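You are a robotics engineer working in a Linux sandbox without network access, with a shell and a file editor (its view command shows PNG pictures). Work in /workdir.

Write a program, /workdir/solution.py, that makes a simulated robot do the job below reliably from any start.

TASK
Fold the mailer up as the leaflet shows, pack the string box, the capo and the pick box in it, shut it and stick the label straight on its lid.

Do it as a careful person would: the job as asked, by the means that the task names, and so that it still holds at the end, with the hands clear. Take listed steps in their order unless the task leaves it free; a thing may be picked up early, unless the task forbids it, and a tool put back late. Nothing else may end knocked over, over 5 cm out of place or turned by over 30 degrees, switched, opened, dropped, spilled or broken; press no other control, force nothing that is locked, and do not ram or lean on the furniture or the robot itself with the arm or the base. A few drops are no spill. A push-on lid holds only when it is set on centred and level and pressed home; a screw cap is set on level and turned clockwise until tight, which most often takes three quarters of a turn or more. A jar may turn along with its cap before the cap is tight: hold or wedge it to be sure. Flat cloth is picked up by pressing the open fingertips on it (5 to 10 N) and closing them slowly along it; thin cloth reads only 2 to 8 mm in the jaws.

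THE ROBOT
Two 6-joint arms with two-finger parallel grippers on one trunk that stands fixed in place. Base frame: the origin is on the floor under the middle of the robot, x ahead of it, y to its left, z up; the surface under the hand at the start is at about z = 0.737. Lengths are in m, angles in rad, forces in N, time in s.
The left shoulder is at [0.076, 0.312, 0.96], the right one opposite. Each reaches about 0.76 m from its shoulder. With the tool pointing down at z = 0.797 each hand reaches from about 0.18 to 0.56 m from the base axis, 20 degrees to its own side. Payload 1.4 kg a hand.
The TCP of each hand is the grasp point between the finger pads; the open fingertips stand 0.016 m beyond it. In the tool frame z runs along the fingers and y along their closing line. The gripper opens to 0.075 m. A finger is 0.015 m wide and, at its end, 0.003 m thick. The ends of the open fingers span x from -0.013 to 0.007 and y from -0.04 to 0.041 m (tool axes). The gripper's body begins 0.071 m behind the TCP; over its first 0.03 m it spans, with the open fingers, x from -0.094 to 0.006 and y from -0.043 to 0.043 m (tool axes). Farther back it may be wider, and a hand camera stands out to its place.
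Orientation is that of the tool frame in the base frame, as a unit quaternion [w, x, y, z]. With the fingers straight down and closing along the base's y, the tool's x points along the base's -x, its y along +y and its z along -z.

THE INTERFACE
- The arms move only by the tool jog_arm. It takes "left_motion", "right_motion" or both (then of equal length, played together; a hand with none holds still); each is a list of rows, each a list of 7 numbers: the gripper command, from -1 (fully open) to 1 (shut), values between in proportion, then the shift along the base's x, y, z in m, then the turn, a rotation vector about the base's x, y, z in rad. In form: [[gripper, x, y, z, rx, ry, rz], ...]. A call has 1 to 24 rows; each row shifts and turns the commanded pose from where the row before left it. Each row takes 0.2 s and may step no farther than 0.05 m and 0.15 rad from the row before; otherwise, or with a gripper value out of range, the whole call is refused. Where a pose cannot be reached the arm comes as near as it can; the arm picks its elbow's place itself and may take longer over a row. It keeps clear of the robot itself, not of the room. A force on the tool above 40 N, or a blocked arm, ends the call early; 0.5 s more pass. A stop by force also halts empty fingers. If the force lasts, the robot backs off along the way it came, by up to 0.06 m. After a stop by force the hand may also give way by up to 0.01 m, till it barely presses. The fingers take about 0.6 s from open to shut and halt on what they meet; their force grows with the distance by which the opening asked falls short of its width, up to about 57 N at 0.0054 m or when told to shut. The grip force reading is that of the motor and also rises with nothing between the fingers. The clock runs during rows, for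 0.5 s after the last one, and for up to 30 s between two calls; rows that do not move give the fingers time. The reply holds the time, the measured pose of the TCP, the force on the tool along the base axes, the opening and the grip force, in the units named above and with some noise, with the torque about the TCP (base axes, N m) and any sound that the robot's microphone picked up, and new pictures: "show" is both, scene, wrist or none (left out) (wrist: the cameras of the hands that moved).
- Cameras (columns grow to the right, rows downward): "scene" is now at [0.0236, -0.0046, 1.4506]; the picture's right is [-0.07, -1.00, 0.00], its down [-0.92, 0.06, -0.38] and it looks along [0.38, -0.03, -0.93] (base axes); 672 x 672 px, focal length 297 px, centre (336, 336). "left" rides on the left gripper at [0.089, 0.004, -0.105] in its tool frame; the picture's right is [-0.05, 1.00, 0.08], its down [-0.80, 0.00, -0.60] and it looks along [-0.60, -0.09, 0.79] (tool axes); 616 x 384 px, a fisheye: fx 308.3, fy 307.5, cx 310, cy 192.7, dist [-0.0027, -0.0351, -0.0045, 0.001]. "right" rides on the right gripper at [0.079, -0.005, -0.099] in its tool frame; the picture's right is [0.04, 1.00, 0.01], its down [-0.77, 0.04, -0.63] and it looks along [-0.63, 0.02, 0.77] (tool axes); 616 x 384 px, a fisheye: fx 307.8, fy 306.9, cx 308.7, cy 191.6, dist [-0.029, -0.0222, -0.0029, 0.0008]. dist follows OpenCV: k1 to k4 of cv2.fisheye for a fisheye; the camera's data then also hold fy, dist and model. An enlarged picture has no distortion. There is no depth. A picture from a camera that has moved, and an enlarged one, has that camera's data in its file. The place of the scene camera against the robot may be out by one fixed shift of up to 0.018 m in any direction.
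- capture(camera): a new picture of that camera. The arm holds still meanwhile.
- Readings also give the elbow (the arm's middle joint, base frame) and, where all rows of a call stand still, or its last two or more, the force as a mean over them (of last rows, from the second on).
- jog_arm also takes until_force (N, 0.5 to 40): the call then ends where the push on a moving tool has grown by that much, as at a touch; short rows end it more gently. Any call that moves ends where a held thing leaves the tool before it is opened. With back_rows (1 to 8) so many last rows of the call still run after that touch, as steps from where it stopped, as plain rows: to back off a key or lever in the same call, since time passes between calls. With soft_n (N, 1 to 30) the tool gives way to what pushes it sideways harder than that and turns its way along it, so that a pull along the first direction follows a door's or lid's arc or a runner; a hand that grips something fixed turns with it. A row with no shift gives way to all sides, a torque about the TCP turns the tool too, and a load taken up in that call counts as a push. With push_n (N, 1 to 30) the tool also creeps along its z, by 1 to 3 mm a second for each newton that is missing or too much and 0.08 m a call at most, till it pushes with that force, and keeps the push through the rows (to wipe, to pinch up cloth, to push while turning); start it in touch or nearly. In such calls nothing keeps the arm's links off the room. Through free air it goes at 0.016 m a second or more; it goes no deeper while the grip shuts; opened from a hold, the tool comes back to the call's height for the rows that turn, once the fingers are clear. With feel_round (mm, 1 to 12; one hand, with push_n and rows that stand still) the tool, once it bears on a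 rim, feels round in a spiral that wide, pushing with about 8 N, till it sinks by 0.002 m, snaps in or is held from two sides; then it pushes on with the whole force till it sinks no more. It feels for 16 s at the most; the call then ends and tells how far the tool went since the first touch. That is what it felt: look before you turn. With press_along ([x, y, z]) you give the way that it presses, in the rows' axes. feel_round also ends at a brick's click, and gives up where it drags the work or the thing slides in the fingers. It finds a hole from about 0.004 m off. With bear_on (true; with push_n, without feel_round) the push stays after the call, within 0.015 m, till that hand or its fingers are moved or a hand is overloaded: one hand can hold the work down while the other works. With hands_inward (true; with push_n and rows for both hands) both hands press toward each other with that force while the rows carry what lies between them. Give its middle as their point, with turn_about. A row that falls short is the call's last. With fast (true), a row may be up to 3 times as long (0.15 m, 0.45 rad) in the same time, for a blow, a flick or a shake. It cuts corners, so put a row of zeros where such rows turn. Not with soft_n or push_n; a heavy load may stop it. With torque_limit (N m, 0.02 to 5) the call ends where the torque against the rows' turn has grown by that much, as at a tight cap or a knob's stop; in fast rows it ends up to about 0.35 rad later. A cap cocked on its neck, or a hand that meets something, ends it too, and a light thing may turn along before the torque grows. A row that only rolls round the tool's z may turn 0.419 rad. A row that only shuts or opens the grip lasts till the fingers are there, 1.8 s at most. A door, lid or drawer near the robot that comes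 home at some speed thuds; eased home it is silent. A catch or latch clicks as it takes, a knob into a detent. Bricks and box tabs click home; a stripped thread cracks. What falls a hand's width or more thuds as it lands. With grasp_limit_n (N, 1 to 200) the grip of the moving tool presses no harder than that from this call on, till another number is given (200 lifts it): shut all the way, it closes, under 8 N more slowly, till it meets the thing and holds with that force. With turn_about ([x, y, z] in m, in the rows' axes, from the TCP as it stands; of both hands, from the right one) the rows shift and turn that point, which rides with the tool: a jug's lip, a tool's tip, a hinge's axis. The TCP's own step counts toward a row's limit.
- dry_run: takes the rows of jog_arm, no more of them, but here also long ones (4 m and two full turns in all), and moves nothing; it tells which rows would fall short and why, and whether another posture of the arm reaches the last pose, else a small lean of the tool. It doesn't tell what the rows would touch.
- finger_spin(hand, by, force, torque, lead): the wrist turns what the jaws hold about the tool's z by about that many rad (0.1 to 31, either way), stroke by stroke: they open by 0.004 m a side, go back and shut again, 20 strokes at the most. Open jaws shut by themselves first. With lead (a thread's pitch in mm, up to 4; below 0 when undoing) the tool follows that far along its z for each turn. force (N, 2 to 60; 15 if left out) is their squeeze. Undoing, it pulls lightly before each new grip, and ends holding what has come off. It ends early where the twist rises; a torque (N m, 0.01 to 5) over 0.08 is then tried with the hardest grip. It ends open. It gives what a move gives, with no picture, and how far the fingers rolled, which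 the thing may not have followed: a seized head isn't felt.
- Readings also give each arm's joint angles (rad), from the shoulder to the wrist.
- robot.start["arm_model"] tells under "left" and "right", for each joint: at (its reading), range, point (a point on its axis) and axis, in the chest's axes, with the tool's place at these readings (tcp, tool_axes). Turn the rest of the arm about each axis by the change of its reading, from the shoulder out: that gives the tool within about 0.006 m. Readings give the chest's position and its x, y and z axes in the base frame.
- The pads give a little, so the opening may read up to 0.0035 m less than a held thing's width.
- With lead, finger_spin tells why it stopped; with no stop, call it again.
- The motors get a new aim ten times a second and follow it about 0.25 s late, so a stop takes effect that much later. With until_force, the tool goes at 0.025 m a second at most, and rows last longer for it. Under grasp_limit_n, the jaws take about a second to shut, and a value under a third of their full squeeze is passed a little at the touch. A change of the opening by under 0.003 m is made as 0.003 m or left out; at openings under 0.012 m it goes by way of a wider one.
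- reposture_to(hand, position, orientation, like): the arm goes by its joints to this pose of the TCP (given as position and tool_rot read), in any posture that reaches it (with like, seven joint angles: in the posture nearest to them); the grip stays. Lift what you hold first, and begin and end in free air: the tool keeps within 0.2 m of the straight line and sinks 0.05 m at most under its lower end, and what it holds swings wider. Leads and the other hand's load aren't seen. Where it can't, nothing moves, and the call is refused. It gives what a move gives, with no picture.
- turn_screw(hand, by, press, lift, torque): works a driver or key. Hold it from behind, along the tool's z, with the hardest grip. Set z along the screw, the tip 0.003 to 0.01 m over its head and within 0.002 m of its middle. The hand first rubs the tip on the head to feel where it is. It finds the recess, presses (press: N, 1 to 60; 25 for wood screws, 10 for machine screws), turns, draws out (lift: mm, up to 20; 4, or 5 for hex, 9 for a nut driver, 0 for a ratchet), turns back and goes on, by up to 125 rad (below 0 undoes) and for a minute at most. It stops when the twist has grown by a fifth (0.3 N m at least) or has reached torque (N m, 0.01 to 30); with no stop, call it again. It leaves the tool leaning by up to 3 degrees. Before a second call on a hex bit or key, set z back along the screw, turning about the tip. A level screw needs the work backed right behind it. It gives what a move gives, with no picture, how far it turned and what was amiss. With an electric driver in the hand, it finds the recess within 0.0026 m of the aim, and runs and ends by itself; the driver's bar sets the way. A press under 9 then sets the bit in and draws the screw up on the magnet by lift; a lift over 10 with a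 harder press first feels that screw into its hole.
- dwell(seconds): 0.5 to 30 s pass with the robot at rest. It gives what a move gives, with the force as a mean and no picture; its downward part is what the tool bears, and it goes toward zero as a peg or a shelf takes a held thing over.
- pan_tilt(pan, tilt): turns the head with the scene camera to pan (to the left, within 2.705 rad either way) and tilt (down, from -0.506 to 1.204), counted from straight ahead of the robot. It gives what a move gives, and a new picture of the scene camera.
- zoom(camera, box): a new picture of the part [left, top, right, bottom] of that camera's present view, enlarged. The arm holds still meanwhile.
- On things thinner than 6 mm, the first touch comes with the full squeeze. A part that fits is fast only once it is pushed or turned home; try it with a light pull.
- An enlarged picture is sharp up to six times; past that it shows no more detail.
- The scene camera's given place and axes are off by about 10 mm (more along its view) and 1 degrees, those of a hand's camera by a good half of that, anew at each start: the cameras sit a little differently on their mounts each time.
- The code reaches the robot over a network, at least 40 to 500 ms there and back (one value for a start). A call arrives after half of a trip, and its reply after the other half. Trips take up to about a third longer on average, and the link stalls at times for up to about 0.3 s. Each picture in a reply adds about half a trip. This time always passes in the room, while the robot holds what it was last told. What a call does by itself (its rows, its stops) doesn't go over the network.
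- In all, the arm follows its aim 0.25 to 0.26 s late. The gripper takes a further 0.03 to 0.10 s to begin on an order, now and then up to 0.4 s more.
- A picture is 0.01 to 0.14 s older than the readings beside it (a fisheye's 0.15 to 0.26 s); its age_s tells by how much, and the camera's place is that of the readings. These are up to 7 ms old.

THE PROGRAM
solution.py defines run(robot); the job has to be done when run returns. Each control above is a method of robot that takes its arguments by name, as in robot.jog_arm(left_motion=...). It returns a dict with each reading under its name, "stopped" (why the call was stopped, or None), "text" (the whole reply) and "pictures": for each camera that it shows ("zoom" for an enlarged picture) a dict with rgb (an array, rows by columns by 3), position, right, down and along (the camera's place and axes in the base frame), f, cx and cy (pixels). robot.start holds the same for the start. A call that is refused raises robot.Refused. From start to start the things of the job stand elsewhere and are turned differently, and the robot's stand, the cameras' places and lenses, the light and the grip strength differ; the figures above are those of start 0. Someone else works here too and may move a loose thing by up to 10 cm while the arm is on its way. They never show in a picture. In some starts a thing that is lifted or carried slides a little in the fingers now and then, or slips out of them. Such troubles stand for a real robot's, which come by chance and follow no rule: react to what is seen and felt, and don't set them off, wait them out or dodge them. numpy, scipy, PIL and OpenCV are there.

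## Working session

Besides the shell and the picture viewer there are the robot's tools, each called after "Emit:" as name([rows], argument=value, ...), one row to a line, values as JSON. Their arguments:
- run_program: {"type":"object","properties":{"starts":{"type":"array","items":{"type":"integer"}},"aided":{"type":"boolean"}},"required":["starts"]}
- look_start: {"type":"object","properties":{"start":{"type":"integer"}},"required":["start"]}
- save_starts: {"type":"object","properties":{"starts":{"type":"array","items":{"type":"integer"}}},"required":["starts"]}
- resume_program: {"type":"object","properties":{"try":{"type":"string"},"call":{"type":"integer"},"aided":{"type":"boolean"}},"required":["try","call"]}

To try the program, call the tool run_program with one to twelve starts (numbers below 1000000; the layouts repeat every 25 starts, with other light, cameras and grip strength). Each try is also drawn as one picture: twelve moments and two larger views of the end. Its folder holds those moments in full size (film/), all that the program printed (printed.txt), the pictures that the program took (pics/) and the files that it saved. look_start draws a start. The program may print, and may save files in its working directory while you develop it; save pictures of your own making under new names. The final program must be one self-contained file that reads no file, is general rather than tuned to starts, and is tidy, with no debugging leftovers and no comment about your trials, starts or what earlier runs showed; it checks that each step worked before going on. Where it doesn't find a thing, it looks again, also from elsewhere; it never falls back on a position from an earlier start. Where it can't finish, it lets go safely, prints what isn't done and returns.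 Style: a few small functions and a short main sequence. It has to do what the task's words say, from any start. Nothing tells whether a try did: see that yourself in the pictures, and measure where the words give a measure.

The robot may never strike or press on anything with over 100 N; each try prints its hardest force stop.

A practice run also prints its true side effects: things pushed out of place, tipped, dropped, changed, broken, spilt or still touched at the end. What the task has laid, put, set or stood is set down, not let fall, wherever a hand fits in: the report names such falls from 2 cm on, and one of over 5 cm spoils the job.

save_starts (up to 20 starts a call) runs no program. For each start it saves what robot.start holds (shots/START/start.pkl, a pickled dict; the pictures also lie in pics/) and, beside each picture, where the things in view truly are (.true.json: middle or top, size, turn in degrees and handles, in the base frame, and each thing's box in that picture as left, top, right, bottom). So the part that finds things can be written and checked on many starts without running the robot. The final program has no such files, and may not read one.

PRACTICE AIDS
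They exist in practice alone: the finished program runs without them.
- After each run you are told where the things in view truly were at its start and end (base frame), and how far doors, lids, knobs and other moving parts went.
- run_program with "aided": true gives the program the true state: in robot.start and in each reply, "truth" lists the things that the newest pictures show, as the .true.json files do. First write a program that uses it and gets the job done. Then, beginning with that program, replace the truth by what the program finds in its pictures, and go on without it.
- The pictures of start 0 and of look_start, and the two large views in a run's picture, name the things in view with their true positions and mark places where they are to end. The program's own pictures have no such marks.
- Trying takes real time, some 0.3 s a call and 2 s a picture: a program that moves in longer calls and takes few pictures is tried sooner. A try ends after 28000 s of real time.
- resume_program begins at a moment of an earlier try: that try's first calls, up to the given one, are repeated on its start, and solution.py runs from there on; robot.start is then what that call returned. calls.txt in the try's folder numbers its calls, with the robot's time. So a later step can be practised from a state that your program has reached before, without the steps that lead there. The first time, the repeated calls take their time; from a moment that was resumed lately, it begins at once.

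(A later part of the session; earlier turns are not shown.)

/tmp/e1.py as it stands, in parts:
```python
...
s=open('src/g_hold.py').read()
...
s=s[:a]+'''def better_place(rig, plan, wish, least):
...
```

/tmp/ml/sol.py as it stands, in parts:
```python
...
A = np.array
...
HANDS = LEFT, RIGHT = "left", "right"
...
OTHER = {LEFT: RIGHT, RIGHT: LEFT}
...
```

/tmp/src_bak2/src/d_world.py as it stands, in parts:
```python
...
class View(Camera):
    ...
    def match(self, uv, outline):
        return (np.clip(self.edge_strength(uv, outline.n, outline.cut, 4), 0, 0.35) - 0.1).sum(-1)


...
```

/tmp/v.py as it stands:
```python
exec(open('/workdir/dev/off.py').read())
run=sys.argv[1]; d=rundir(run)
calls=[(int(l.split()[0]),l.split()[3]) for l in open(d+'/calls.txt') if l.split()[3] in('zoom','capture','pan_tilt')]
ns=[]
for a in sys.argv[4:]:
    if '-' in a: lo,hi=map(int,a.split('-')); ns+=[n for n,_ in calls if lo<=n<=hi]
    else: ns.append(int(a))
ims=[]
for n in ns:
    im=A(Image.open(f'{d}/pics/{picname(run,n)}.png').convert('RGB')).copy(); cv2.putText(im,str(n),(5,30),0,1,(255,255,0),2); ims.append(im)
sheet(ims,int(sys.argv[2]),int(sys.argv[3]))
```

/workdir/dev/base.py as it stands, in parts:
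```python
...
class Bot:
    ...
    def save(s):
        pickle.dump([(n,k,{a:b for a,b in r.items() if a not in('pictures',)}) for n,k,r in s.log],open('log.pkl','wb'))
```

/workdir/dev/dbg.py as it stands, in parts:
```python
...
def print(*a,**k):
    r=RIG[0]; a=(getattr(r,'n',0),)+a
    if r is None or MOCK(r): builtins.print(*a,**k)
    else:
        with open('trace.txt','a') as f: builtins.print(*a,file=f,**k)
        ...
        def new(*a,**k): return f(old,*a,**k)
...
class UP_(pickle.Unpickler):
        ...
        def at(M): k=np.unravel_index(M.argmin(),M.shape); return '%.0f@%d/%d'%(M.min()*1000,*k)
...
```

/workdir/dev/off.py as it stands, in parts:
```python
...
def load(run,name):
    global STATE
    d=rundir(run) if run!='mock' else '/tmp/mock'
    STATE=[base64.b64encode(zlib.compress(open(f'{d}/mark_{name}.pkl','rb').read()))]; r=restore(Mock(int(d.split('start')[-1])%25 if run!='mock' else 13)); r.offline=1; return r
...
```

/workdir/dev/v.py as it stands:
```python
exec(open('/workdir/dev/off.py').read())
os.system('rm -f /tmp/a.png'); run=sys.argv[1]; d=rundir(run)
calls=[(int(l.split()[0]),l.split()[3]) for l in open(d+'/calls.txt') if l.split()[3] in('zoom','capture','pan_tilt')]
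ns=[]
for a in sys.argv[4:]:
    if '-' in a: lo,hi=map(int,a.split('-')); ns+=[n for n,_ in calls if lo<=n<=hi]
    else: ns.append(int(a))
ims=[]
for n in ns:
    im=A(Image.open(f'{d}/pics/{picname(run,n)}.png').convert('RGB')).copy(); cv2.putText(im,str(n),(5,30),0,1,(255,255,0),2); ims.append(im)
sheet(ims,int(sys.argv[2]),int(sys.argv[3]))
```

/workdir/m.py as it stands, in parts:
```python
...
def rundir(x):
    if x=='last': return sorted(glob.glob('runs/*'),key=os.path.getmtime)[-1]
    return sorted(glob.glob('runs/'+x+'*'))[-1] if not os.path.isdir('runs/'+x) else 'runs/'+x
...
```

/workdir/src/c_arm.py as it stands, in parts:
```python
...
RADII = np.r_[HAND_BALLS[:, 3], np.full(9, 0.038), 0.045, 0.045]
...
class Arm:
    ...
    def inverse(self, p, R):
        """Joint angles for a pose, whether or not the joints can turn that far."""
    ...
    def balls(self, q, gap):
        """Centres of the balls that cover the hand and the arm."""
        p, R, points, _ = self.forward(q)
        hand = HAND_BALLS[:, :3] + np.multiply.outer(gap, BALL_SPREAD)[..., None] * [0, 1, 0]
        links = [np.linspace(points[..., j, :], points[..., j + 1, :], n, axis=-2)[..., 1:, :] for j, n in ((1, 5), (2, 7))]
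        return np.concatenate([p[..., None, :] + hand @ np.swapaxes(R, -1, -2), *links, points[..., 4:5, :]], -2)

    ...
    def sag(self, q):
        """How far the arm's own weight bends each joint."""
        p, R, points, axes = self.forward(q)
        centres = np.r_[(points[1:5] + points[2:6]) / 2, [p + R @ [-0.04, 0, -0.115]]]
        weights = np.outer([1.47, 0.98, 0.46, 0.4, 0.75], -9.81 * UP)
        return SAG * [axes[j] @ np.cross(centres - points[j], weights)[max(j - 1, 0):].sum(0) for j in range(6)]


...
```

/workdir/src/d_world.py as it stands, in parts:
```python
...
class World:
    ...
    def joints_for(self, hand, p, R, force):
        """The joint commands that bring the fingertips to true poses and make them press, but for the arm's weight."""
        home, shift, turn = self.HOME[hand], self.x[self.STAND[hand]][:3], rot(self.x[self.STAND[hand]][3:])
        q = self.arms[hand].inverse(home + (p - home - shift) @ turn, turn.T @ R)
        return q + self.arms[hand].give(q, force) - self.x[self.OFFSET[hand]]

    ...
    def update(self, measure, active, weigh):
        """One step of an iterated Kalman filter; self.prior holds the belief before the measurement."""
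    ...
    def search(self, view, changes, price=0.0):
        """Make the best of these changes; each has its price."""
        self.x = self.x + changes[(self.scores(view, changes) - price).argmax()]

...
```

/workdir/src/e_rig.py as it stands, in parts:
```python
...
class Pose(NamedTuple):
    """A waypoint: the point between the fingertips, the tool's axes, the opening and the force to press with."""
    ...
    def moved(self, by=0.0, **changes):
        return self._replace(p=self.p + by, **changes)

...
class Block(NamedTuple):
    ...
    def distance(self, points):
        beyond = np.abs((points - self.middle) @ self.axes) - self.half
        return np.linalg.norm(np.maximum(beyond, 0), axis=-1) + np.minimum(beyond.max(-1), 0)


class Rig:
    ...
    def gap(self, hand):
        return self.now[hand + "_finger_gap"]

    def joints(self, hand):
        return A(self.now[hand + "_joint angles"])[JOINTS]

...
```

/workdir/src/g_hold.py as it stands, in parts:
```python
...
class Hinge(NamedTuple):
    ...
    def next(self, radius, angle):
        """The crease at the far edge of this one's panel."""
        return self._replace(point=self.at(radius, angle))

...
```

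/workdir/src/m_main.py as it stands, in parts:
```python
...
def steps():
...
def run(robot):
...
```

View /tmp/a.png

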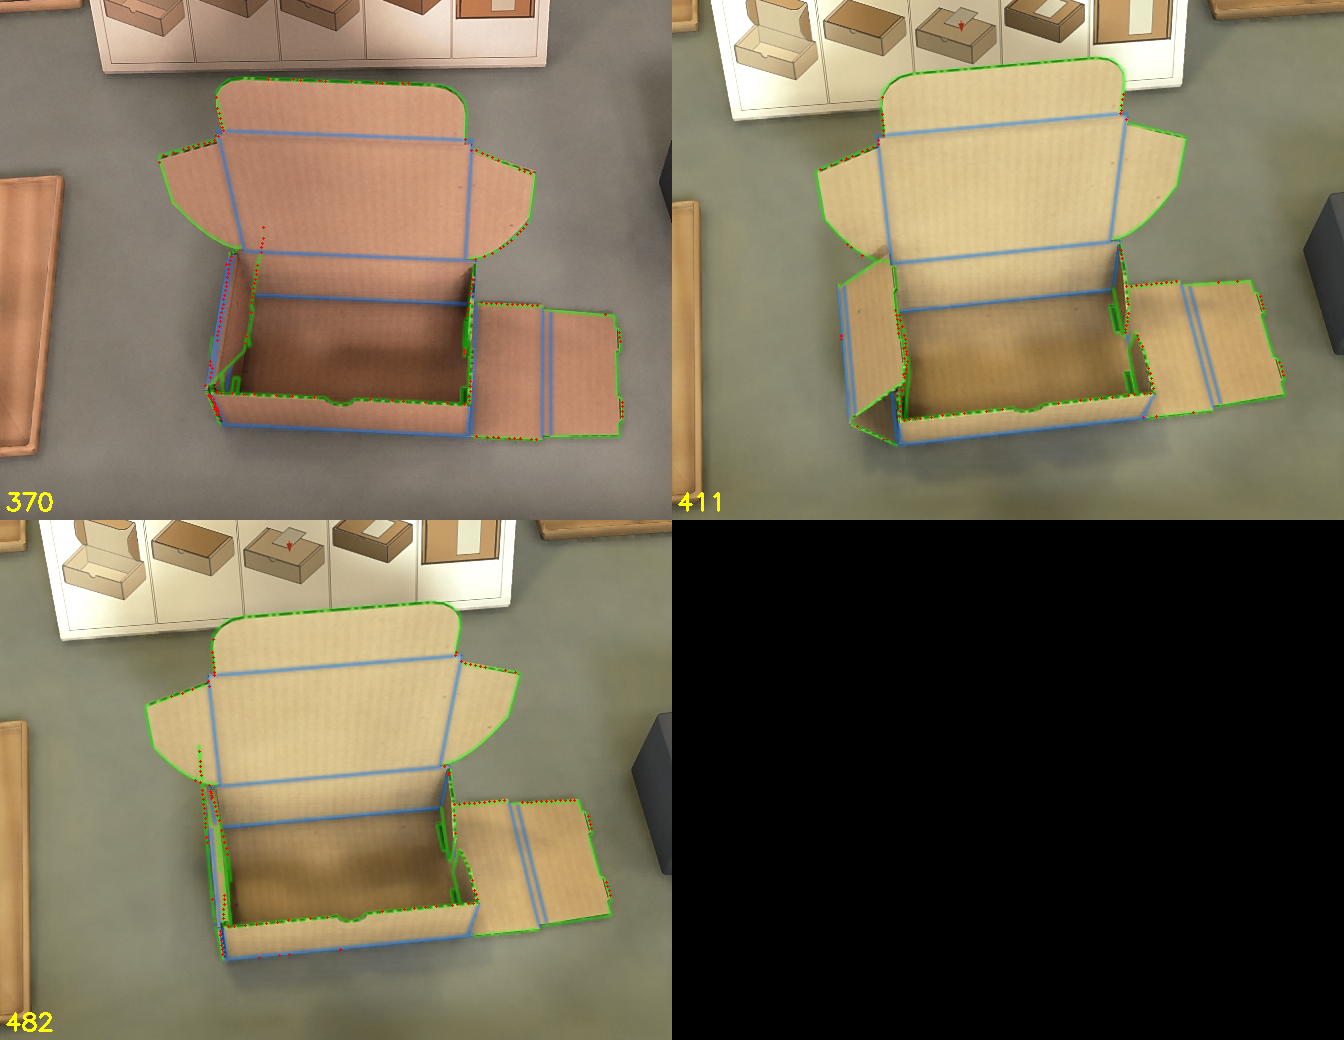

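```bash
cd /workdir && cat > dev/sum.py <<'E'
"""per start: troubles, retries, costly plans, bad looks"""
import sys,glob,re,pickle,collections
def log(d):
    out=[]
    with open(d+'/log.pkl','rb') as f:
        while 1:
            try: out.append(pickle.load(f))
            except EOFError: return out
def ang(r,name):
    t=r['now'].get('truth') or []; t=t['things'] if isinstance(t,dict) else t
    return next((x['now'] for x in t if x['name']=='mailer '+name),None)
if __name__=='__main__':
  for d in sorted((d for a in sys.argv[1:] for d in glob.glob(f'runs/{a}_start*')+glob.glob(f'runs/{a}')),key=lambda s:int(s.split('start')[-1])):
    ev=[]; steps=collections.Counter(); moves=0; end=''
    for l in open(d+'/trace.txt'):
        n,rest=l.rstrip().split(' ',1)
        short=lambda s: re.sub(r'folding |raising |packing |the |wall|lid\'s ','',s).replace('  ',' ').strip()
        if rest.startswith('- '): steps[short(re.sub(r' \d+ t=.*','',rest[2:]))]+=1
        elif rest.startswith('END'): end=rest[4:90]
        elif 'MOVE' in rest: moves+=1
        elif rest[0]!=' ' and ': ' in rest and not rest.startswith('ERROR'): ev.append(f'{n} '+short(rest)[:48])
        elif 'stopped' in rest: ev.append(f'{n} '+('slip' if 'left the tool' in rest else 'STOP'))
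        elif m:=re.match(r'\s+(plan|best) (\d+)',rest):
            if int(m[2])>45: ev.append(f'{n} cost{m[2]}'+'t'*('travel' in rest))
        elif rest.strip().startswith('look'):
            bad=[m[0] for m in re.finditer(r'(\w+)=(-?\d+)~(-?\d+)',rest) if abs(int(m[2])-int(m[3]))>(7 if m[1] in('front','back','lid') else 16)]
            e=re.search(r'err \[(.*?)\]',rest)
            if e and max(abs(int(x)) for x in e[1].split())>3: bad.append(e[0])
            if bad: ev.append(f'{n} '+','.join(bad))
    usual={'back':3,'front':2,'left side':2,'right side':2,'shutting lid':2,'things':3}
    print('==',d[5:],end,'| moves',moves,'|',' '.join(f'{k}×{v}' for k,v in steps.items() if v>usual.get(k,1))); 
    seen=[]; ev=[e for e in ev if not (seen.append(e.split(' ',1)[1][:14]) or seen.count(seen[-1])>2)]
    if ev: print('   ','; '.join(ev)[:700])
E
python3 dev/sum.py 118; cat > /tmp/t3.py <<'E'
import sys; sys.path.insert(0,'dev')
from sum import *
for n in (0,1,3,5,7,12,13,16,20):
    L=log(f'runs/118_start{n}'); s=''; last={}
    for r in L:
        for w in('front wall','back wall'):
            if ang(r,w) is not None: last[w]=ang(r,w)
        if r['by'][-1].startswith('roll_side') and 'near' not in s[-1:] and L[r['n']]['by'][-1].startswith('track'): s+=' | f%.0f b%.0f '%(last['front wall'],last['back wall'])
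        if r['by'][-1].startswith('roll_in'): s+='r'
        if r['by'][-1].startswith('press_home'): s+='p'
    print(n,'peaks',*['%.0f'%max(ang(r,w) or 0 for r in L) for w in('front wall','back wall')],s)
E
python3 /tmp/t3.py
```

```text
== 118_start0 FAILED folding the left side wall: Trouble('folding the left side wall does not work') | moves 4 | squaring mailer up×2 left side×7
    406 left side : inner does not go in over ears; 444 left side : inner does not go in over ears; 470 slip; 475 STOP; 475 left side : an arm was stopped on its way; 512 left side : a flap does not come up from table; 549 left side : a flap does not come up from table
== 118_start1 FAILED packing the string box: Trouble('packing the string box does not work') t=1107  | moves 5 | squaring mailer up×2 front×3 right side×3 string box×5
    519 bearR=88~114,fearR=88~114,innerR=47~94,topR=70~20; 559 string box: it is not in fingers; 566 string box: no hand reaches it; 573 string box: no hand reaches it
== 118_start2 FAILED raising the back wall: Trouble('raising the back wall does not work') t=822 rea | moves 2 | back×10
    278 wingL=1~-41; 320 wingL=0~-85; 335 wingL=1~-85; 351 wingL=2~-87; 367 wingL=2~-87; 398 wingL=2~-92; 414 wingL=2~-92
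== 118_start3 ok t=1516 real 2567 cpu 248 | moves 9 | back×4 squaring mailer up×2 right side×3
    319 squaring mailer up: an arm was stopped on its wa; 489 right side : fingers close on nothing; 646 cost53
== 118_start5 FAILED shutting the lid: Trouble("folding the lid's left wing does not work") t=1332 r | moves 12 | squaring mailer up×3 right side×3 left wing×4
    115 squaring mailer up: right hand cannot reach [0.5; 433 slip; 495 right side : fingers close on nothing; 655 left wing: a hand meets something on its way in; 663 left wing: a hand meets something on its way in; 697 wingL=90~25; 707 left wing: fingers close on nothing; 712 wingL=90~26
== 118_start7 FAILED packing the pick box: Trouble('the pick box is not to be seen') t=1257 real 220 | moves 10 | back×4 right back ear in×2 right side×3
    103 back : a flap does not come up from table; 365 wingR=0~33; 380 wingR=-0~43; 388 right back ear in: an arm was stopped on its way; 591 innerR=39~96,topR=76~19
== 118_start9 FAILED finding the things: Trouble('the arms have no room for a move') t=57 real 63 cp | moves 0 | 
== 118_start12 FAILED packing the pick box: Trouble('the pick box is not to be seen') t=910 real 1583 | moves 2 | 
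== 118_start13 ok t=1399 real 2300 cpu 156 | moves 3 | right side×3
    391 right side : fingers close on nothing; 602 slip; 625 slip
== 118_start16 FAILED folding the left side wall: Trouble('folding the left side wall does not work') | moves 2 | left side×7
    363 STOP; 363 left side : an arm was stopped on its way; 370 topL=70~41; 385 left side : fingers close on nothing; 390 topL=70~41; 405 left side : fingers close on nothing; 410 topL=70~42; 429 topL=70~45; 449 topL=70~46; 469 topL=71~48
== 118_start20 ok t=1513 real 2535 cpu 178 | moves 8 | squaring mailer up×2 right side×4
    434 right side : fingers close on nothing; 503 innerR=39~89,topR=76~29; 713 slip
== 118_start22 FAILED raising the front wall: Trouble('the mailer is not to be made out') t=538 real  | moves 7 | front×3
    128 front : an arm was stopped on its way; 141 STOP; 141 front : an arm was stopped on its way; 236 err [ 24 -42 -22]; 236 front : mailer is not to be made out; 249 err [ 24 -42 -22]
0 peaks 144 148  | f79 b80 rrrrrrrr | f81 b81 rrrrrrrr | f81 b81 rrppp
1 peaks 146 152  | f78 b83 rppp | f88 b88 rpppppppppppppppp | f88 b88 rppp
3 peaks 158 148  | f87 b80 rppp | f88 b88 rppppp
5 peaks 158 152  | f86 b82 rppppp | f88 b88 rppppp
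7 peaks 147 148  | f81 b77 rppppppp | f88 b88 rpppppppppppppppp | f88 b88 rppp
12 peaks 147 148  | f80 b80 rppp | f88 b88 rppp
13 peaks 148 146  | f78 b79 rppp | f88 b88 rppppp
16 peaks 158 150  | f86 b80 rp
20 peaks 158 144  | f85 b78 rrrppppp | f88 b88 rpppppppppppppppp | f88 b88 rppppppppppp
```

```bash
cd /workdir && python3 dev/lg.py 118_start13 372 392 r outerR topR innerR | cut -c1-130; python3 dev/lg.py 118_start13 403 413 r outerR topR innerR | cut -c1-130;  grep " plan " runs/118_start13/trace.txt | awk '$1>360 && $1<420'
```

```text
372 take_hold  r[198 -10 26] e[-3 2 -1] F[1 0 0] g50 outerR=0 topR=0 innerR=0 box[1 1 1 -0 t0] 
373 take_hold  r[198 -10 26] e[-3 2 -1] F[-1 0 1] g50 outerR=0 topR=0 innerR=0 box[1 2 1 -0 t0] 
376 prise  r[193 -10 10] e[-1 2 -3] F[0 -1 0] g50 outerR=0 topR=0 innerR=0 box[1 1 1 -0 t0] 
377 settle  r[193 -10 6] e[-1 2 2] F[0 -1 1] g50  
378 settle  r[192 -7 8] e[0 -1 -1] F[0 -1 0] g50  
379 settle  r[192 -7 7] e[0 -1 0] F[0 0 -1] g50  
380 settle  r[192 -9 6] e[0 1 2] F[0 0 0] g50  
381 prise  r[192 -8 2] e[0 0 -1] F[-1 1 6] g50  
382 prise  r[184 -9 3] e[3 1 -2] F[7 -1 4] g51 outerR=-0 topR=0 innerR=0 box[2 0 1 -0 t0] 
383 prise  r[184 -8 9] e[3 0 2] F[8 -3 0] g51 outerR=2 topR=0 innerR=0 box[2 0 1 -0 t0] 
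384 prise  r[126 -19 59] e[-1 11 12] F[0 0 0] g50 outerR=1 topR=-1 innerR=-1 box[2 0 1 -0 t0] 
385 lift_side  r[224 -8 13] e[-2 0 -3] F[0 0 -1] g0  
386 lift_side  r[116 -17 6] e[-5 9 5] F[0 0 2] g0 outerR=-0 topR=0 innerR=0 box[2 0 1 -0 t0] 
387 lift_side  r[116 -17 6] e[-5 9 5] F[-1 0 1] g0  
388 lift_side  r[154 -8 29] e[0 0 -3] F[0 0 1] g60  
389 pinch  r[155 -9 28] e[0 1 -1] F[-1 0 1] g0  
392 draw_back  r[157 -39 88] e[0 -1 1] F[0 0 -1] g15  
403     outerR=0 topR=0 innerR=0 box[0 1 1 0 t0] 
405 prise  r[194 -7 9] e[-2 -1 -1] F[-1 1 0] g50 outerR=0 topR=0 innerR=0 box[1 0 1 0 t0] 
406 settle  r[192 -10 6] e[0 2 1] F[0 0 0] g50  
407 settle  r[192 -9 8] e[0 1 0] F[0 0 -1] g50  
408 prise  r[192 -8 2] e[0 0 -1] F[0 -1 5] g50  
409 prise  r[183 -8 3] e[4 0 -2] F[7 -1 5] g50 outerR=-0 topR=0 innerR=0 box[1 0 1 0 t0] 
410 prise  r[183 -8 11] e[4 0 0] F[6 0 0] g50 outerR=2 topR=1 innerR=1 box[1 0 1 0 t0] 
411 prise  r[135 -11 65] e[-10 3 6] F[2 1 1] g50 outerR=5 topR=67 innerR=13 box[1 0 1 0 t0] 
412 lift_side  r[223 -7 12] e[-1 -1 -3] F[0 0 1] g0 outerR=0 topR=33 innerR=0 box[1 0 1 0 t0] 
413 lift_side  r[116 -7 15] e[-5 -1 -3] F[2 0 4] g0 outerR=-0 topR=157 innerR=10 box[1 1 1 0 t0] 
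367   plan 31 5s r[195  -8  25] t10@-53 c@-91 | l[-95 -50  73] t26@-90 c@-90
396   plan 22 6s r[195  -8  25] t10@-53 c@-91 | l[-95 -50  73] t26@-90 c@-90
```

```bash
cd /workdir && python3 dev/lg.py 118_start7 566 574 r outerR topR innerR fearR bearR| cut -c1-150; python3 dev/lg.py 118_start7 604 612 r outerR topR innerR fearR bearR| cut -c1-150;  grep " plan " runs/118_start7/trace.txt | awk '$1>540 && $1<600'
```

```text
566 track  r[89 -16 71] e[-5 0 4] F[2 2 0] g75 outerR=75 topR=65 innerR=-1 fearR=89 bearR=100 box[0 1 1 -1 t0] 
567 track  r[85 -16 72] e[-2 0 3] F[2 1 1] g75 outerR=82 topR=65 innerR=-1 fearR=89 bearR=100 box[0 1 1 -1 t0] 
568 track  r[83 -18 72] e[0 3 3] F[1 0 -2] g75 outerR=85 topR=65 innerR=-1 fearR=89 bearR=100 box[0 1 1 -1 t0] 
569 roll_in  r[79 1 26] e[3 5 -10] F[2 -2 4] g38 outerR=90 topR=100 innerR=39 fearR=90 bearR=93 box[-2 0 1 -1 t0] 
570 press_home  r[91 3 25] e[5 3 -10] F[4 -3 7] g18 outerR=90 topR=86 innerR=78 fearR=90 bearR=92 box[-2 0 1 -1 t0] 
571 press_home  r[86 7 27] e[10 -1 -12] F[-1 -1 1] g34 outerR=88 topR=92 innerR=53 fearR=89 bearR=89 box[-2 0 1 -1 t0] 
572 press_home  r[90 8 26] e[6 -2 -11] F[5 -4 8] g20 outerR=89 topR=98 innerR=62 fearR=90 bearR=90 box[-2 0 1 -1 t0] 
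573 press_home  r[87 10 26] e[9 -4 -10] F[0 0 1] g36 outerR=88 topR=97 innerR=50 fearR=89 bearR=89 box[-2 0 1 -1 t0] 
574 press_home  r[90 9 25] e[6 -4 -10] F[4 -3 7] g19 outerR=89 topR=90 innerR=73 fearR=90 bearR=90 box[-2 0 1 0 t0] 
604 track  r[103 -15 52] e[2 3 1] F[0 0 0] g75 outerR=51 topR=76 innerR=39 fearR=88 bearR=88 box[0 0 1 -0 t0] 
605 track  r[100 -18 60] e[-1 3 3] F[0 -1 -1] g75  
606 track  r[97 -18 65] e[-4 3 4] F[0 0 -1] g75 outerR=61 topR=76 innerR=39 fearR=88 bearR=88 box[0 0 1 -0 t0] 
607 track  r[92 -18 68] e[-4 4 5] F[1 -2 0] g75 outerR=69 topR=75 innerR=39 fearR=88 bearR=88 box[0 0 1 -0 t0] 
608 track  r[87 -18 71] e[-4 3 5] F[2 -1 1] g75 outerR=79 topR=75 innerR=39 fearR=88 bearR=88 box[0 0 1 -0 t0] 
609 track  r[86 -17 71] e[-2 2 5] F[2 0 -2] g75 outerR=81 topR=75 innerR=39 fearR=89 bearR=89 box[0 0 1 -0 t0] 
610 track  r[85 -16 71] e[-1 2 5] F[2 0 -1] g75 outerR=82 topR=75 innerR=39 fearR=89 bearR=89 box[0 0 1 -0 t0] 
611 track  r[85 -15 74] e[-1 1 2] F[1 0 -2] g75 outerR=83 topR=75 innerR=39 fearR=89 bearR=89 box[0 0 1 -0 t0] 
612 roll_in  r[77 3 20] e[3 3 -5] F[1 -1 1] g40 outerR=90 topR=97 innerR=46 fearR=90 bearR=91 box[-2 -1 1 -0 t0] 
552   plan 8 0s r[124 -32  79] t28@-81 c@-93 | l[-95 -36  73] t26@-90 c@-90
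591   plan 9 0s r[109 -32  95] t28@-81 c@-93 | l[-95 -36  73] t26@-90 c@-90
```

```bash
cd /workdir && cat > dev/jq.py <<'E'
exec(open('/workdir/dev/off.py').read())
from sum import log
print=builtins.print; np.set_printoptions(precision=2)
for arg in sys.argv[1:]:
    run,h,*ns=arg.split(','); h={'l':'left','r':'right'}[h]; rig=load(run,10**6 if 0 else max(int(f.split('_')[-1][:-4]) for f in glob.glob(rundir(run)+'/mark_*'))); L={r['n']:r for r in log(rundir(run))}
    for n in map(int,ns):
        r=L[n]; rig.world.x=r['x']; rig.now.update(r['now']); g=Pose(*r['goal'][h]).moved(r['trim'][h]); arm=rig.arms[h]
        q=rig.world.joints_for(h,g.p,g.R,g.force); q-=arm.sag(q); o=OTHER[h]
        b={k:rig.arms[k].balls(rig.arms[k].inverse(*r['pose'][k]),rig.gap(k)) for k in HANDS}; D=np.linalg.norm(b[h][:,None]-b[o],axis=2)-RADII[:,None]-RADII
        room={k:(B.distance(b[h])-RADII) for k,B in rig.obstacles.items()}; room['table']=b[h][:,2]-RADII-rig.at(0,0)[2]+(np.arange(len(RADII))<6); k=min(room,key=lambda k:room[k].min())
        print(run[4:],n,'q',rig.joints(h),'lag°',np.degrees(q-rig.joints(h)).round(1),'T',A(r['now'][h+'_wrist_torque']),'apart %.0f'%(D.min()*1000),'%d/%d'%np.unravel_index(D.argmin(),D.shape),k,'%.0f@%d'%(room[k].min()*1000,room[k].argmin()))
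E
python3 dev/jq.py 118_start7,r,568,569,571,612; python3 - <<'E'
import sys; sys.path.insert(0,'dev')
from sum import *
for n in (1,20):
    print([ (r['n']) for r in log(f'runs/118_start{n}') if r['by'][-1].startswith('roll_in')])
E
```

```text
start7 568 q [ 0.52  0.55  2.46 -0.89  1.19  0.93] lag° [ 1.  -0.4 -0.1 -0.6 -1.9  1.1] T [-0.04 -0.04  0.01] apart 81 0/20 robot 36@26
start7 569 q [0.8  0.72 1.71 0.34 1.92 0.67] lag° [ 0.2  1.2 -0.4 -4.5 -1.3  0.6] T [-0.06  0.03 -0.04] apart 3 38/38 table 48@6
start7 571 q [0.76 0.69 1.76 0.27 1.89 0.66] lag° [ 0.2  1.2  0.1 -0.9  0.7 -0.4] T [ 0.03  0.02 -0.02] apart 19 38/38 table 47@7
start7 612 q [0.8  0.73 1.72 0.32 1.92 0.68] lag° [ 0.3  0.3 -0.5 -3.2 -1.4  0.5] T [-0.02  0.02 -0.04] apart 3 38/38 table 43@7
[446, 497, 539]
[400, 401, 402, 481, 524]
```

```bash
cd /workdir && cat > /tmp/t3.py <<'E'
import sys; sys.path.insert(0,'dev')
from sum import *
import numpy as np
for n in (1,3,5,7,12,13,16,20):
    L=log(f'runs/118_start{n}')
    for r in L:
        if r['by'][-1].startswith('roll_in') and L[r['n']]['by'][-1].startswith('press_home'):
            h='left' if r['now']['left_finger_gap']>.02 else 'right'; s=''
            for q in L[r['n']-1:r['n']+6]:
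                if q is r or q['by'][-1].startswith('press') and q['now'][h+'_finger_force']>40: s+=' z%2.0f g%2.0f t%3.0f i%3.0f |'%((q['pose'][h][0][2]-q['x'][44])*1000,q['now'][h+'_finger_gap']*1000,ang(q,h+' wall top') or -1,ang(q,h+' inner wall') or -1)
            print('%2d'%n,r['n'],h[0],s)
E
python3 /tmp/t3.py
```

```text
 1 446 l  z26 g38 t 73 i 69 | z24 g 8 t 69 i111 |
 1 497 r  z27 g39 t 99 i 38 | z26 g14 t 74 i 96 | z24 g18 t 87 i 76 | z24 g19 t 86 i 78 |
 1 539 r  z23 g40 t 88 i 54 | z22 g 8 t 74 i106 |
 3 448 l  z22 g38 t 99 i 43 | z22 g 8 t 70 i110 |
 3 537 r  z21 g40 t100 i 41 | z20 g15 t 73 i 98 | z21 g 8 t 70 i110 |
 5 464 l  z24 g39 t 99 i 39 | z23 g17 t 84 i 82 | z20 g 9 t 69 i111 |
 5 544 r  z22 g40 t 99 i 40 | z19 g15 t 74 i 97 | z19 g 9 t 84 i 97 |
 7 503 l  z28 g40 t 60 i 77 | z26 g 8 t 62 i118 | z16 g 8 t 81 i 99 |
 7 569 r  z26 g38 t100 i 39 | z25 g18 t 86 i 78 | z26 g20 t 98 i 62 | z25 g19 t 90 i 73 |
 7 612 r  z20 g40 t 97 i 46 | z19 g 9 t 75 i105 |
12 367 l  z21 g39 t 98 i 44 | z22 g 9 t 69 i111 |
12 421 r  z27 g40 t100 i 36 | z25 g 9 t 70 i110 |
13 358 l  z28 g38 t 62 i 77 | z26 g 9 t 64 i115 |
13 440 r  z27 g40 t 99 i 36 | z25 g17 t 85 i 80 | z22 g 9 t 70 i110 |
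16 362 l  z20 g40 t 98 i 43 | z21 g 8 t 69 i111 |
20 402 l  z24 g41 t 81 i 57 | z22 g17 t 84 i 82 | z19 g 8 t 69 i111 |
20 481 r  z29 g40 t100 i 33 | z28 g18 t 86 i 77 | z28 g19 t 95 i 66 | z29 g18 t 93 i 69 |
20 524 r  z25 g40 t 95 i 44 | z23 g16 t 79 i 89 | z23 g18 t 88 i 77 | z23 g19 t 88 i 76 |
```

```bash
cd /workdir && for a in "0 224 228 front" "16 192 196 front" "0 272 276 back" "2 308 312 back"; do set -- $a; python3 dev/lg.py 118_start$1 $2 $3 l $4 lid | cut -c1-110; grep " plan " runs/118_start$1/trace.txt | awk -v n=$2 '$1<n' | tail -1; done
```

```text
224 track  l[-31 -12 20] e[4 9 -5] F[-6 -7 11] g36 front=142 box[0 2 1 -1 t0] 
225 track  l[-31 -12 20] e[3 9 -5] F[-3 -4 11] g36  
226 track  l[-31 -12 19] e[4 9 -4] F[-4 -7 11] g36 front=143 box[0 2 1 -1 t0] 
227 track  l[-31 -12 19] e[4 9 -4] F[-4 -6 11] g36 front=144 box[0 2 1 -1 t0] 
228 track  l[-31 -12 19] e[4 9 -3] F[-4 -4 12] g36  
196   plan 3 1s l[ -19 -104   63] t40@-142 c@165 | r[40 25 21] t30@-39 c@-102
192 track  l[-28 -9 19] e[1 5 -4] F[-4 -6 14] g36 front=148 box[2 2 2 -1 t0] 
193 track  l[-28 -9 19] e[2 5 -4] F[-4 -5 14] g36 front=149 box[2 2 2 -1 t0] 
194 track  l[-28 -9 18] e[2 5 -3] F[-2 -4 13] g36 front=150 box[2 2 2 -1 t0] 
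195 track  l[-28 -9 18] e[1 5 -3] F[-4 -5 13] g35  
196 track  l[-28 -8 18] e[1 5 -2] F[-4 -5 13] g35 front=152 box[2 2 2 -1 t0] 
160   plan 0 1s l[ -19 -104   63] t40@-141 c@165 | r[40 10 21] t30@-16 c@-106
272 track  l[-43 9 28] e[-2 -2 -3] F[2 2 7] g0 back=147 lid=3 box[0 -6 1 2 t0] 
273 track  l[-43 9 28] e[-2 -2 -4] F[3 3 7] g0  
274 track  l[-43 9 27] e[-2 -2 -3] F[0 2 7] g0 back=148 lid=3 box[0 -6 1 2 t0] 
275 track  l[-43 9 27] e[-2 -2 -3] F[0 3 7] g0  
276 track  l[-44 9 27] e[-2 -2 -3] F[2 3 6] g0  
236   plan 4 1s l[-106  224  109] t80@-135 c@-47 | r[186   0  21] t15@-67 c@-98
308 track  l[-44 14 33] e[-2 -7 -8] F[0 2 12] g0 back=149 lid=2 box[1 -1 2 -0 t0] 
309 track  l[-43 13 32] e[-2 -6 -7] F[-2 1 12] g0 back=150 lid=2 box[1 -1 2 -0 t0] 
310 track  l[-43 12 31] e[-1 -5 -6] F[-2 3 14] g0 back=152 lid=2 box[1 -1 2 -0 t0] 
311 track  l[-44 11 29] e[-1 -4 -4] F[-1 2 11] g0 back=153 lid=2 box[1 -1 2 -0 t0] 
312 track  l[-43 10 28] e[-2 -3 -3] F[-1 2 11] g0 back=155 lid=0 box[1 -1 2 -0 t0] 
278   plan 9 1s l[-106  226  107] t80@-165 c@-172 | r[200   0  21] t15@-106 c@-106
```

```bash
cd /workdir && grep -E "^(652|660|668) " runs/118_start5/trace.txt | grep -E "best|why" | cut -c1-170; python3 dev/lg.py 118_start5 655 655 lr lid wingR | cut -c1-170; python3 dev/ev.py 118_start5,697 118_start7,380 && cp /tmp/a.png /tmp/b.png; python3 dev/v.py 118_start5 2 672 654 670 && python3 -c "
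from PIL import Image
a,b=Image.open('/tmp/b.png'),Image.open('/tmp/a.png'); c=Image.new('RGB',(1344,1040)); c.paste(a,(0,0)); c.paste(b.crop((0,90,1344,610)),(0,520)); c.resize((1100,851)).save('/tmp/a.png')"
```

```text
652   best 26 r[ 95 -31  76] t20@-90 c@-90
652    why r 0 cost 25.9 d25.9 slack 909@12/3 table 30@4/2 robot 19@12/26 card 1801@9/3 | [39 -7 19] t20@-97 c@-97
660   best 27 r[ 95 -45  76] t20@-90 c@-90
660    why r 0 cost 26.8 d20.2 slack 921@12/3 table 30@4/2 robot 5@12/26 card 1798@9/3 | [ 39 -23  19] t20@-98 c@-97
668   best 23 l[-95 -31  76] t20@-90 c@-90
655 take_hold  l[-524 -55 217] e[-2 -3 1] F[1 -1 0] g75 r[87 24 49] e[8 -34 -29] F[1 -2 9] g28 lid=7 wingR=86 box[0 4 20 0 t18] 
start5 697 0.65 err [-1  0  0] 1.7s *wingL=90~25 lid~-2 wingL~25
start7 380 0.59 err [1 0 0] 1.1s wingR=-0~43 fearR~90
```

View /tmp/a.png

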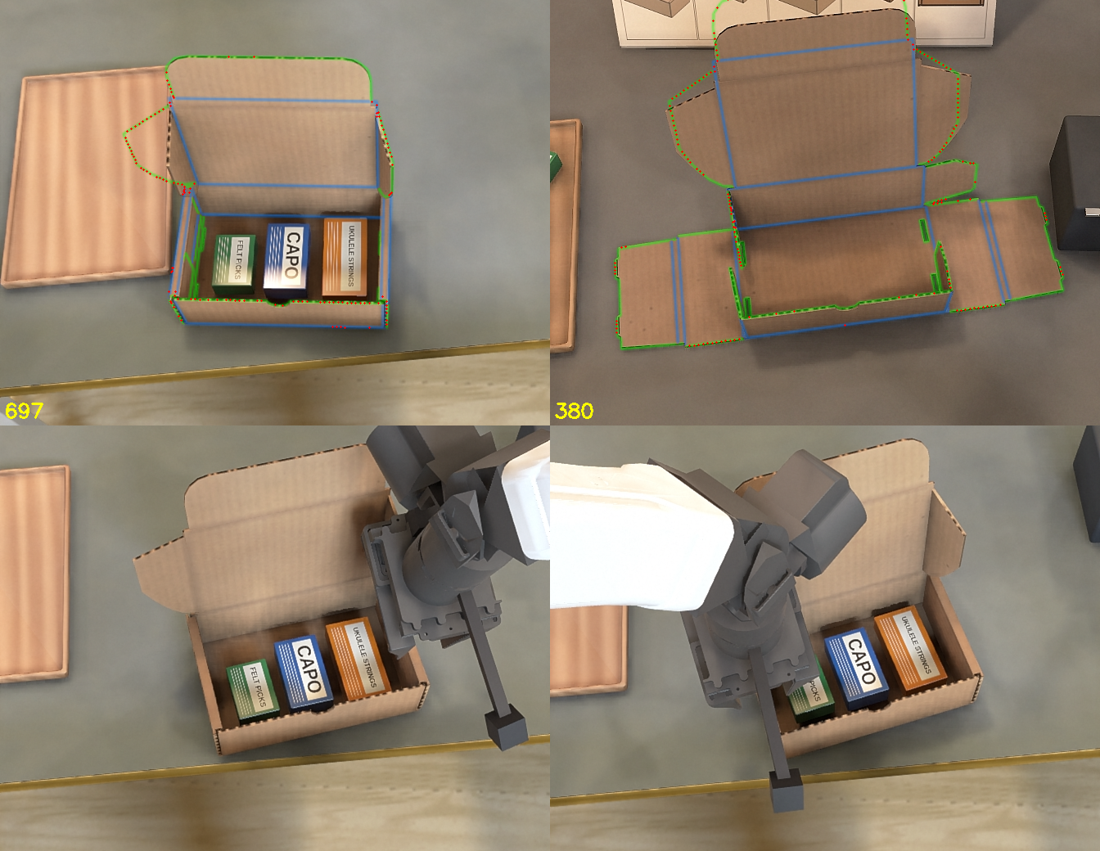

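```bash
cd /workdir && python3 - <<'E'
import sys; sys.path.insert(0,'dev')
from sum import *
import numpy as np
np.set_printoptions(precision=2,suppress=True)
for run,ns in (('118_start3',(319,)),('118_start7',(388,)),('118_start22',(127,128,141))):
    L=log('runs/'+run)
    for n in ns:
        r=L[n-1]; print(run,n,r['by'],[l[:260] for l in r['now']['text'].split('\n') if 'stopped' in l or 'reach' in l],*[np.array(r['now'][h+'_joint angles'])[[0,1,3,4,5,6]] for h in('left','right')])
E
grep -E "^(127|134) " runs/118_start22/trace.txt | grep -E "best|why" | cut -c1-170 | head -12; grep -E "^(10[5-9]|11[0-5]) " runs/118_start5/trace.txt | grep -E "best|why|reach|MOVE" | cut -c1-170; grep -E "^(380) " runs/118_start7/trace.txt | grep -E "plan|why" | cut -c1-170;  grep -E "^(31[0-9]) " runs/118_start3/trace.txt | grep -E "best|why|MOVE" | cut -c1-170
```

```text
118_start3 319 ['move_mailer:1359', 'settle:859'] ["right hand out of reach, approached as far as the arm can: row 1 (row 1: the arm would meet the robot's body; short by 0.004 m and 0.0 rad)"] [ 0.3   0.46  2.48 -0.26  1.47  1.35] [ 0.43  0.47  2.59 -0.69  1.5   0.48]
118_start7 388 ['move_mailer:1359', 'settle:859'] ["right hand out of reach, approached as far as the arm can: row 1 (row 1: the arm would meet the robot's body; short by 0.005 m and 0.0 rad)"] [0.23 0.52 2.26 0.09 1.48 1.32] [ 0.67  0.52  2.28 -0.13  1.93  1.08]
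118_start22 127 ['look:1170', 'close_view:971'] [] [-0.88  0.07  1.82  1.3   1.56  0.08] [-0.21  0.05  1.83  1.28  1.54  0.  ]
118_start22 128 ['move_mailer:1354', 'travel:941'] ["right hand out of reach, approached as far as the arm can: row 5 (row 5: the arm would meet the robot's body; short by 0.016 m and 0.105 rad)"] [-0.85  0.03  1.85  1.24  1.55  0.12] [-0.2  -0.72  2.34  1.19  1.52 -0.02]
118_start22 141 ['shift_mailer:1408', 'move_mailer:1358'] ['stopped in row 5 (left hand): the force on the tool passed its limit at 40 N (the readings are from after the stop); the commanded pose is now the measured one'] [-0.02  0.52  2.15  0.43  1.42  1.11] [ 0.37  0.62  2.47 -0.58  1.07  1.06]
127   best 13 l[-201   12   21] t15@-144 c@-54 | r[ 55 -76  21] t43@-84 c@-46
134   best 13 l[-203    9   21] t15@156 c@-55 | r[ 54 -76  21] t43@-54 c@-144
105   MOVE to (0.433 -0.007 -124) crowd [0.  0.8 3.3 0.5 0. ]
105   best 4 l[-80 -87  21] t0@-180 c@-91 | r[ 57 142  21] t0@-180 c@89
115 squaring the mailer up: the right hand cannot reach [0.577, -0.097, 0.735]
```

```bash
cd /workdir && cat src/a_geo.py | sed -n 1,74p | grep -v '^$'; sed -n '/^class Camera/,$p' src/c_arm.py | grep -v '^$'; cat evall
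```

```text
import re
from contextlib import suppress
from functools import cached_property, partial
from itertools import product
from typing import NamedTuple
import cv2
import numpy as np
from scipy.ndimage import map_coordinates
from scipy.spatial import cKDTree
from scipy.spatial.transform import Rotation
A = np.array
rad = np.radians
HANDS = LEFT, RIGHT = "left", "right"
SIDE = {LEFT: -1, RIGHT: 1}
OTHER = {LEFT: RIGHT, RIGHT: LEFT}
UP, LEVEL = A([0.0, 0.0, 1.0]), A([1.0, 1.0, 0.0])
class Trouble(Exception):
    """A step cannot be done or did not work."""
class Doubt(Trouble):
    """A thing may have been moved; nothing has been tried yet."""
# ---------------------------------------------------------------- geometry
def unit(v):
    v = A(v, float)
    return v / np.linalg.norm(v, axis=-1, keepdims=True)
def short(value, wanted, scale):
    """A cost for falling short of what is wanted."""
    return (np.maximum(wanted - value, 0) / scale) ** 2
def rot(v):
    """Matrix of a rotation vector, or matrices of many."""
    v = A(v, float)
    return cv2.Rodrigues(v)[0] if v.ndim == 1 else Rotation.from_rotvec(v.reshape(-1, 3)).as_matrix().reshape(*v.shape, 3)
def rotvec(R):
    return cv2.Rodrigues(R)[0].ravel()
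def motion(a, b):
    """The rigid motion (R, t) from one place (x, y, yaw) on the table to another."""
    R = rot(UP * (b - a))
    return R, (b - R @ a) * LEVEL
def frame(z, x=None, y=None):
    """Tool axes with the fingers along z and x (or else y) as near as may be to the way given."""
    z = unit(z)
    x = np.cross(y, z) if x is None else A(x, float)
    x = unit(x - z * (x @ z))
    return np.stack([x, np.cross(z, x), z], 1)
DOWN = frame([0, 0, -1], x=[-1, 0, 0])
def leaning(toward, tilt, roll):
    """Tool axes for a hand whose body leans by tilt toward a level direction, its camera rolled away from the robot."""
    return rot(np.cross(UP, unit(toward)) * rad(tilt)) @ rot(UP * rad(roll)) @ DOWN
LEANS = [(tilt, leaning([np.cos(toward), np.sin(toward), 0], tilt, roll)) for tilt in (0, 15, 30, 43, 55)
         for toward in rad(np.arange(0, 360 if tilt else 1, 30)) for roll in range(-120, 121, 30)]
class Camera:
    """A picture with its lens and its place."""
    def __init__(self, picture):
        self.rgb = picture["rgb"]
        self.p = A(picture["position"], float)
        self.R = Rotation.from_matrix(A([picture[k] for k in ("right", "down", "along")]).T).as_matrix()
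        self.f = A([picture["f"], picture.get("fy", picture["f"])])
        self.centre = A([picture["cx"], picture["cy"]]) - 0.5
        self.lens = [*picture["dist"][::-1], 1] if picture.get("dist") is not None else None
    def project(self, X):
        d = (X - self.p) @ self.R
        if self.lens is None:
            return self.centre + self.f * d[..., :2] / np.maximum(d[..., 2:], 1e-3)
        r = np.linalg.norm(d[..., :2], axis=-1, keepdims=True) + 1e-12
        angle = np.minimum(np.arctan2(r, d[..., 2:]), 1.4)
        return self.centre + self.f * d[..., :2] / r * angle * np.polyval(self.lens, angle ** 2)
    def ray(self, uv):
        xy = (A(uv, float) - self.centre) / self.f
        if self.lens is None:
            return unit(np.concatenate([xy, np.ones_like(xy[..., :1])], -1)) @ self.R.T
        angle = r = np.linalg.norm(xy, axis=-1, keepdims=True) + 1e-12
        for _ in range(8):
            angle = r / np.polyval(self.lens, angle ** 2)
        return np.concatenate([xy / r * np.sin(angle), np.cos(angle)], -1) @ self.R.T
    def on_level(self, uv, z):
        """Where the rays of these pixels meet the height z."""
        d = self.ray(uv)
        return self.p + d * (z - self.p[2]) / d[..., 2:]
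    def sees(self, uv, border=4):
        inside = ((uv > border) & (uv < A(self.rgb.shape[1::-1]) - 1 - border)).all(-1)
        return inside if self.lens is None else inside & (np.linalg.norm((uv - self.centre) / self.f, axis=-1) < 0.93)
def sample(image, uv):
    return map_coordinates(image, [uv[..., 1], uv[..., 0]], order=1, mode="nearest")
def brownness(rgb):
    smooth = cv2.GaussianBlur(rgb.astype(np.float32), (0, 0), 0.7) + 8
    return np.log(smooth[..., 0] / smooth[..., 2])
def whiteness(rgb):
    return np.log(cv2.GaussianBlur(rgb.astype(np.float32), (0, 0), 0.5).min(2) + 8)
def flutes(rgb):
    """The small dark spots that the card's flutes show on its cut faces."""
    light = np.log(cv2.GaussianBlur(rgb.astype(np.float32).mean(2), (0, 0), 0.7) + 8)
    return cv2.GaussianBlur(cv2.morphologyEx(light, cv2.MORPH_BLACKHAT, disc(7)), (0, 0), 1.5)
def disc(width):
    return cv2.getStructuringElement(cv2.MORPH_ELLIPSE, (int(width) | 1,) * 2)
#!/bin/sh
# evall RUN...: re-run find on the recorded looks, print the doubtful ones
echo "$@" | tr ' ' '\n' | OMP_NUM_THREADS=1 OPENBLAS_NUM_THREADS=1 xargs -P2 -I{} sh -c 'python3 dev/ev.py {} > /tmp/ev_{}.txt 2>&1'; for r in "$@"; do cat /tmp/ev_$r.txt; done > /tmp/e0.txt
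sed 's/  */ /g; s/ [0-9.]*s / /; s/start//; s/err \[ *-\?[012] *-\?[012] *-\?[01]\]//' /tmp/e0.txt | awk '$3<0.6 || /~/ || /err/' | cut -c1-100 | awk '{printf "%s| ", $0} NR%3==0 {print ""}'; wc -l /tmp/e0.txt
```

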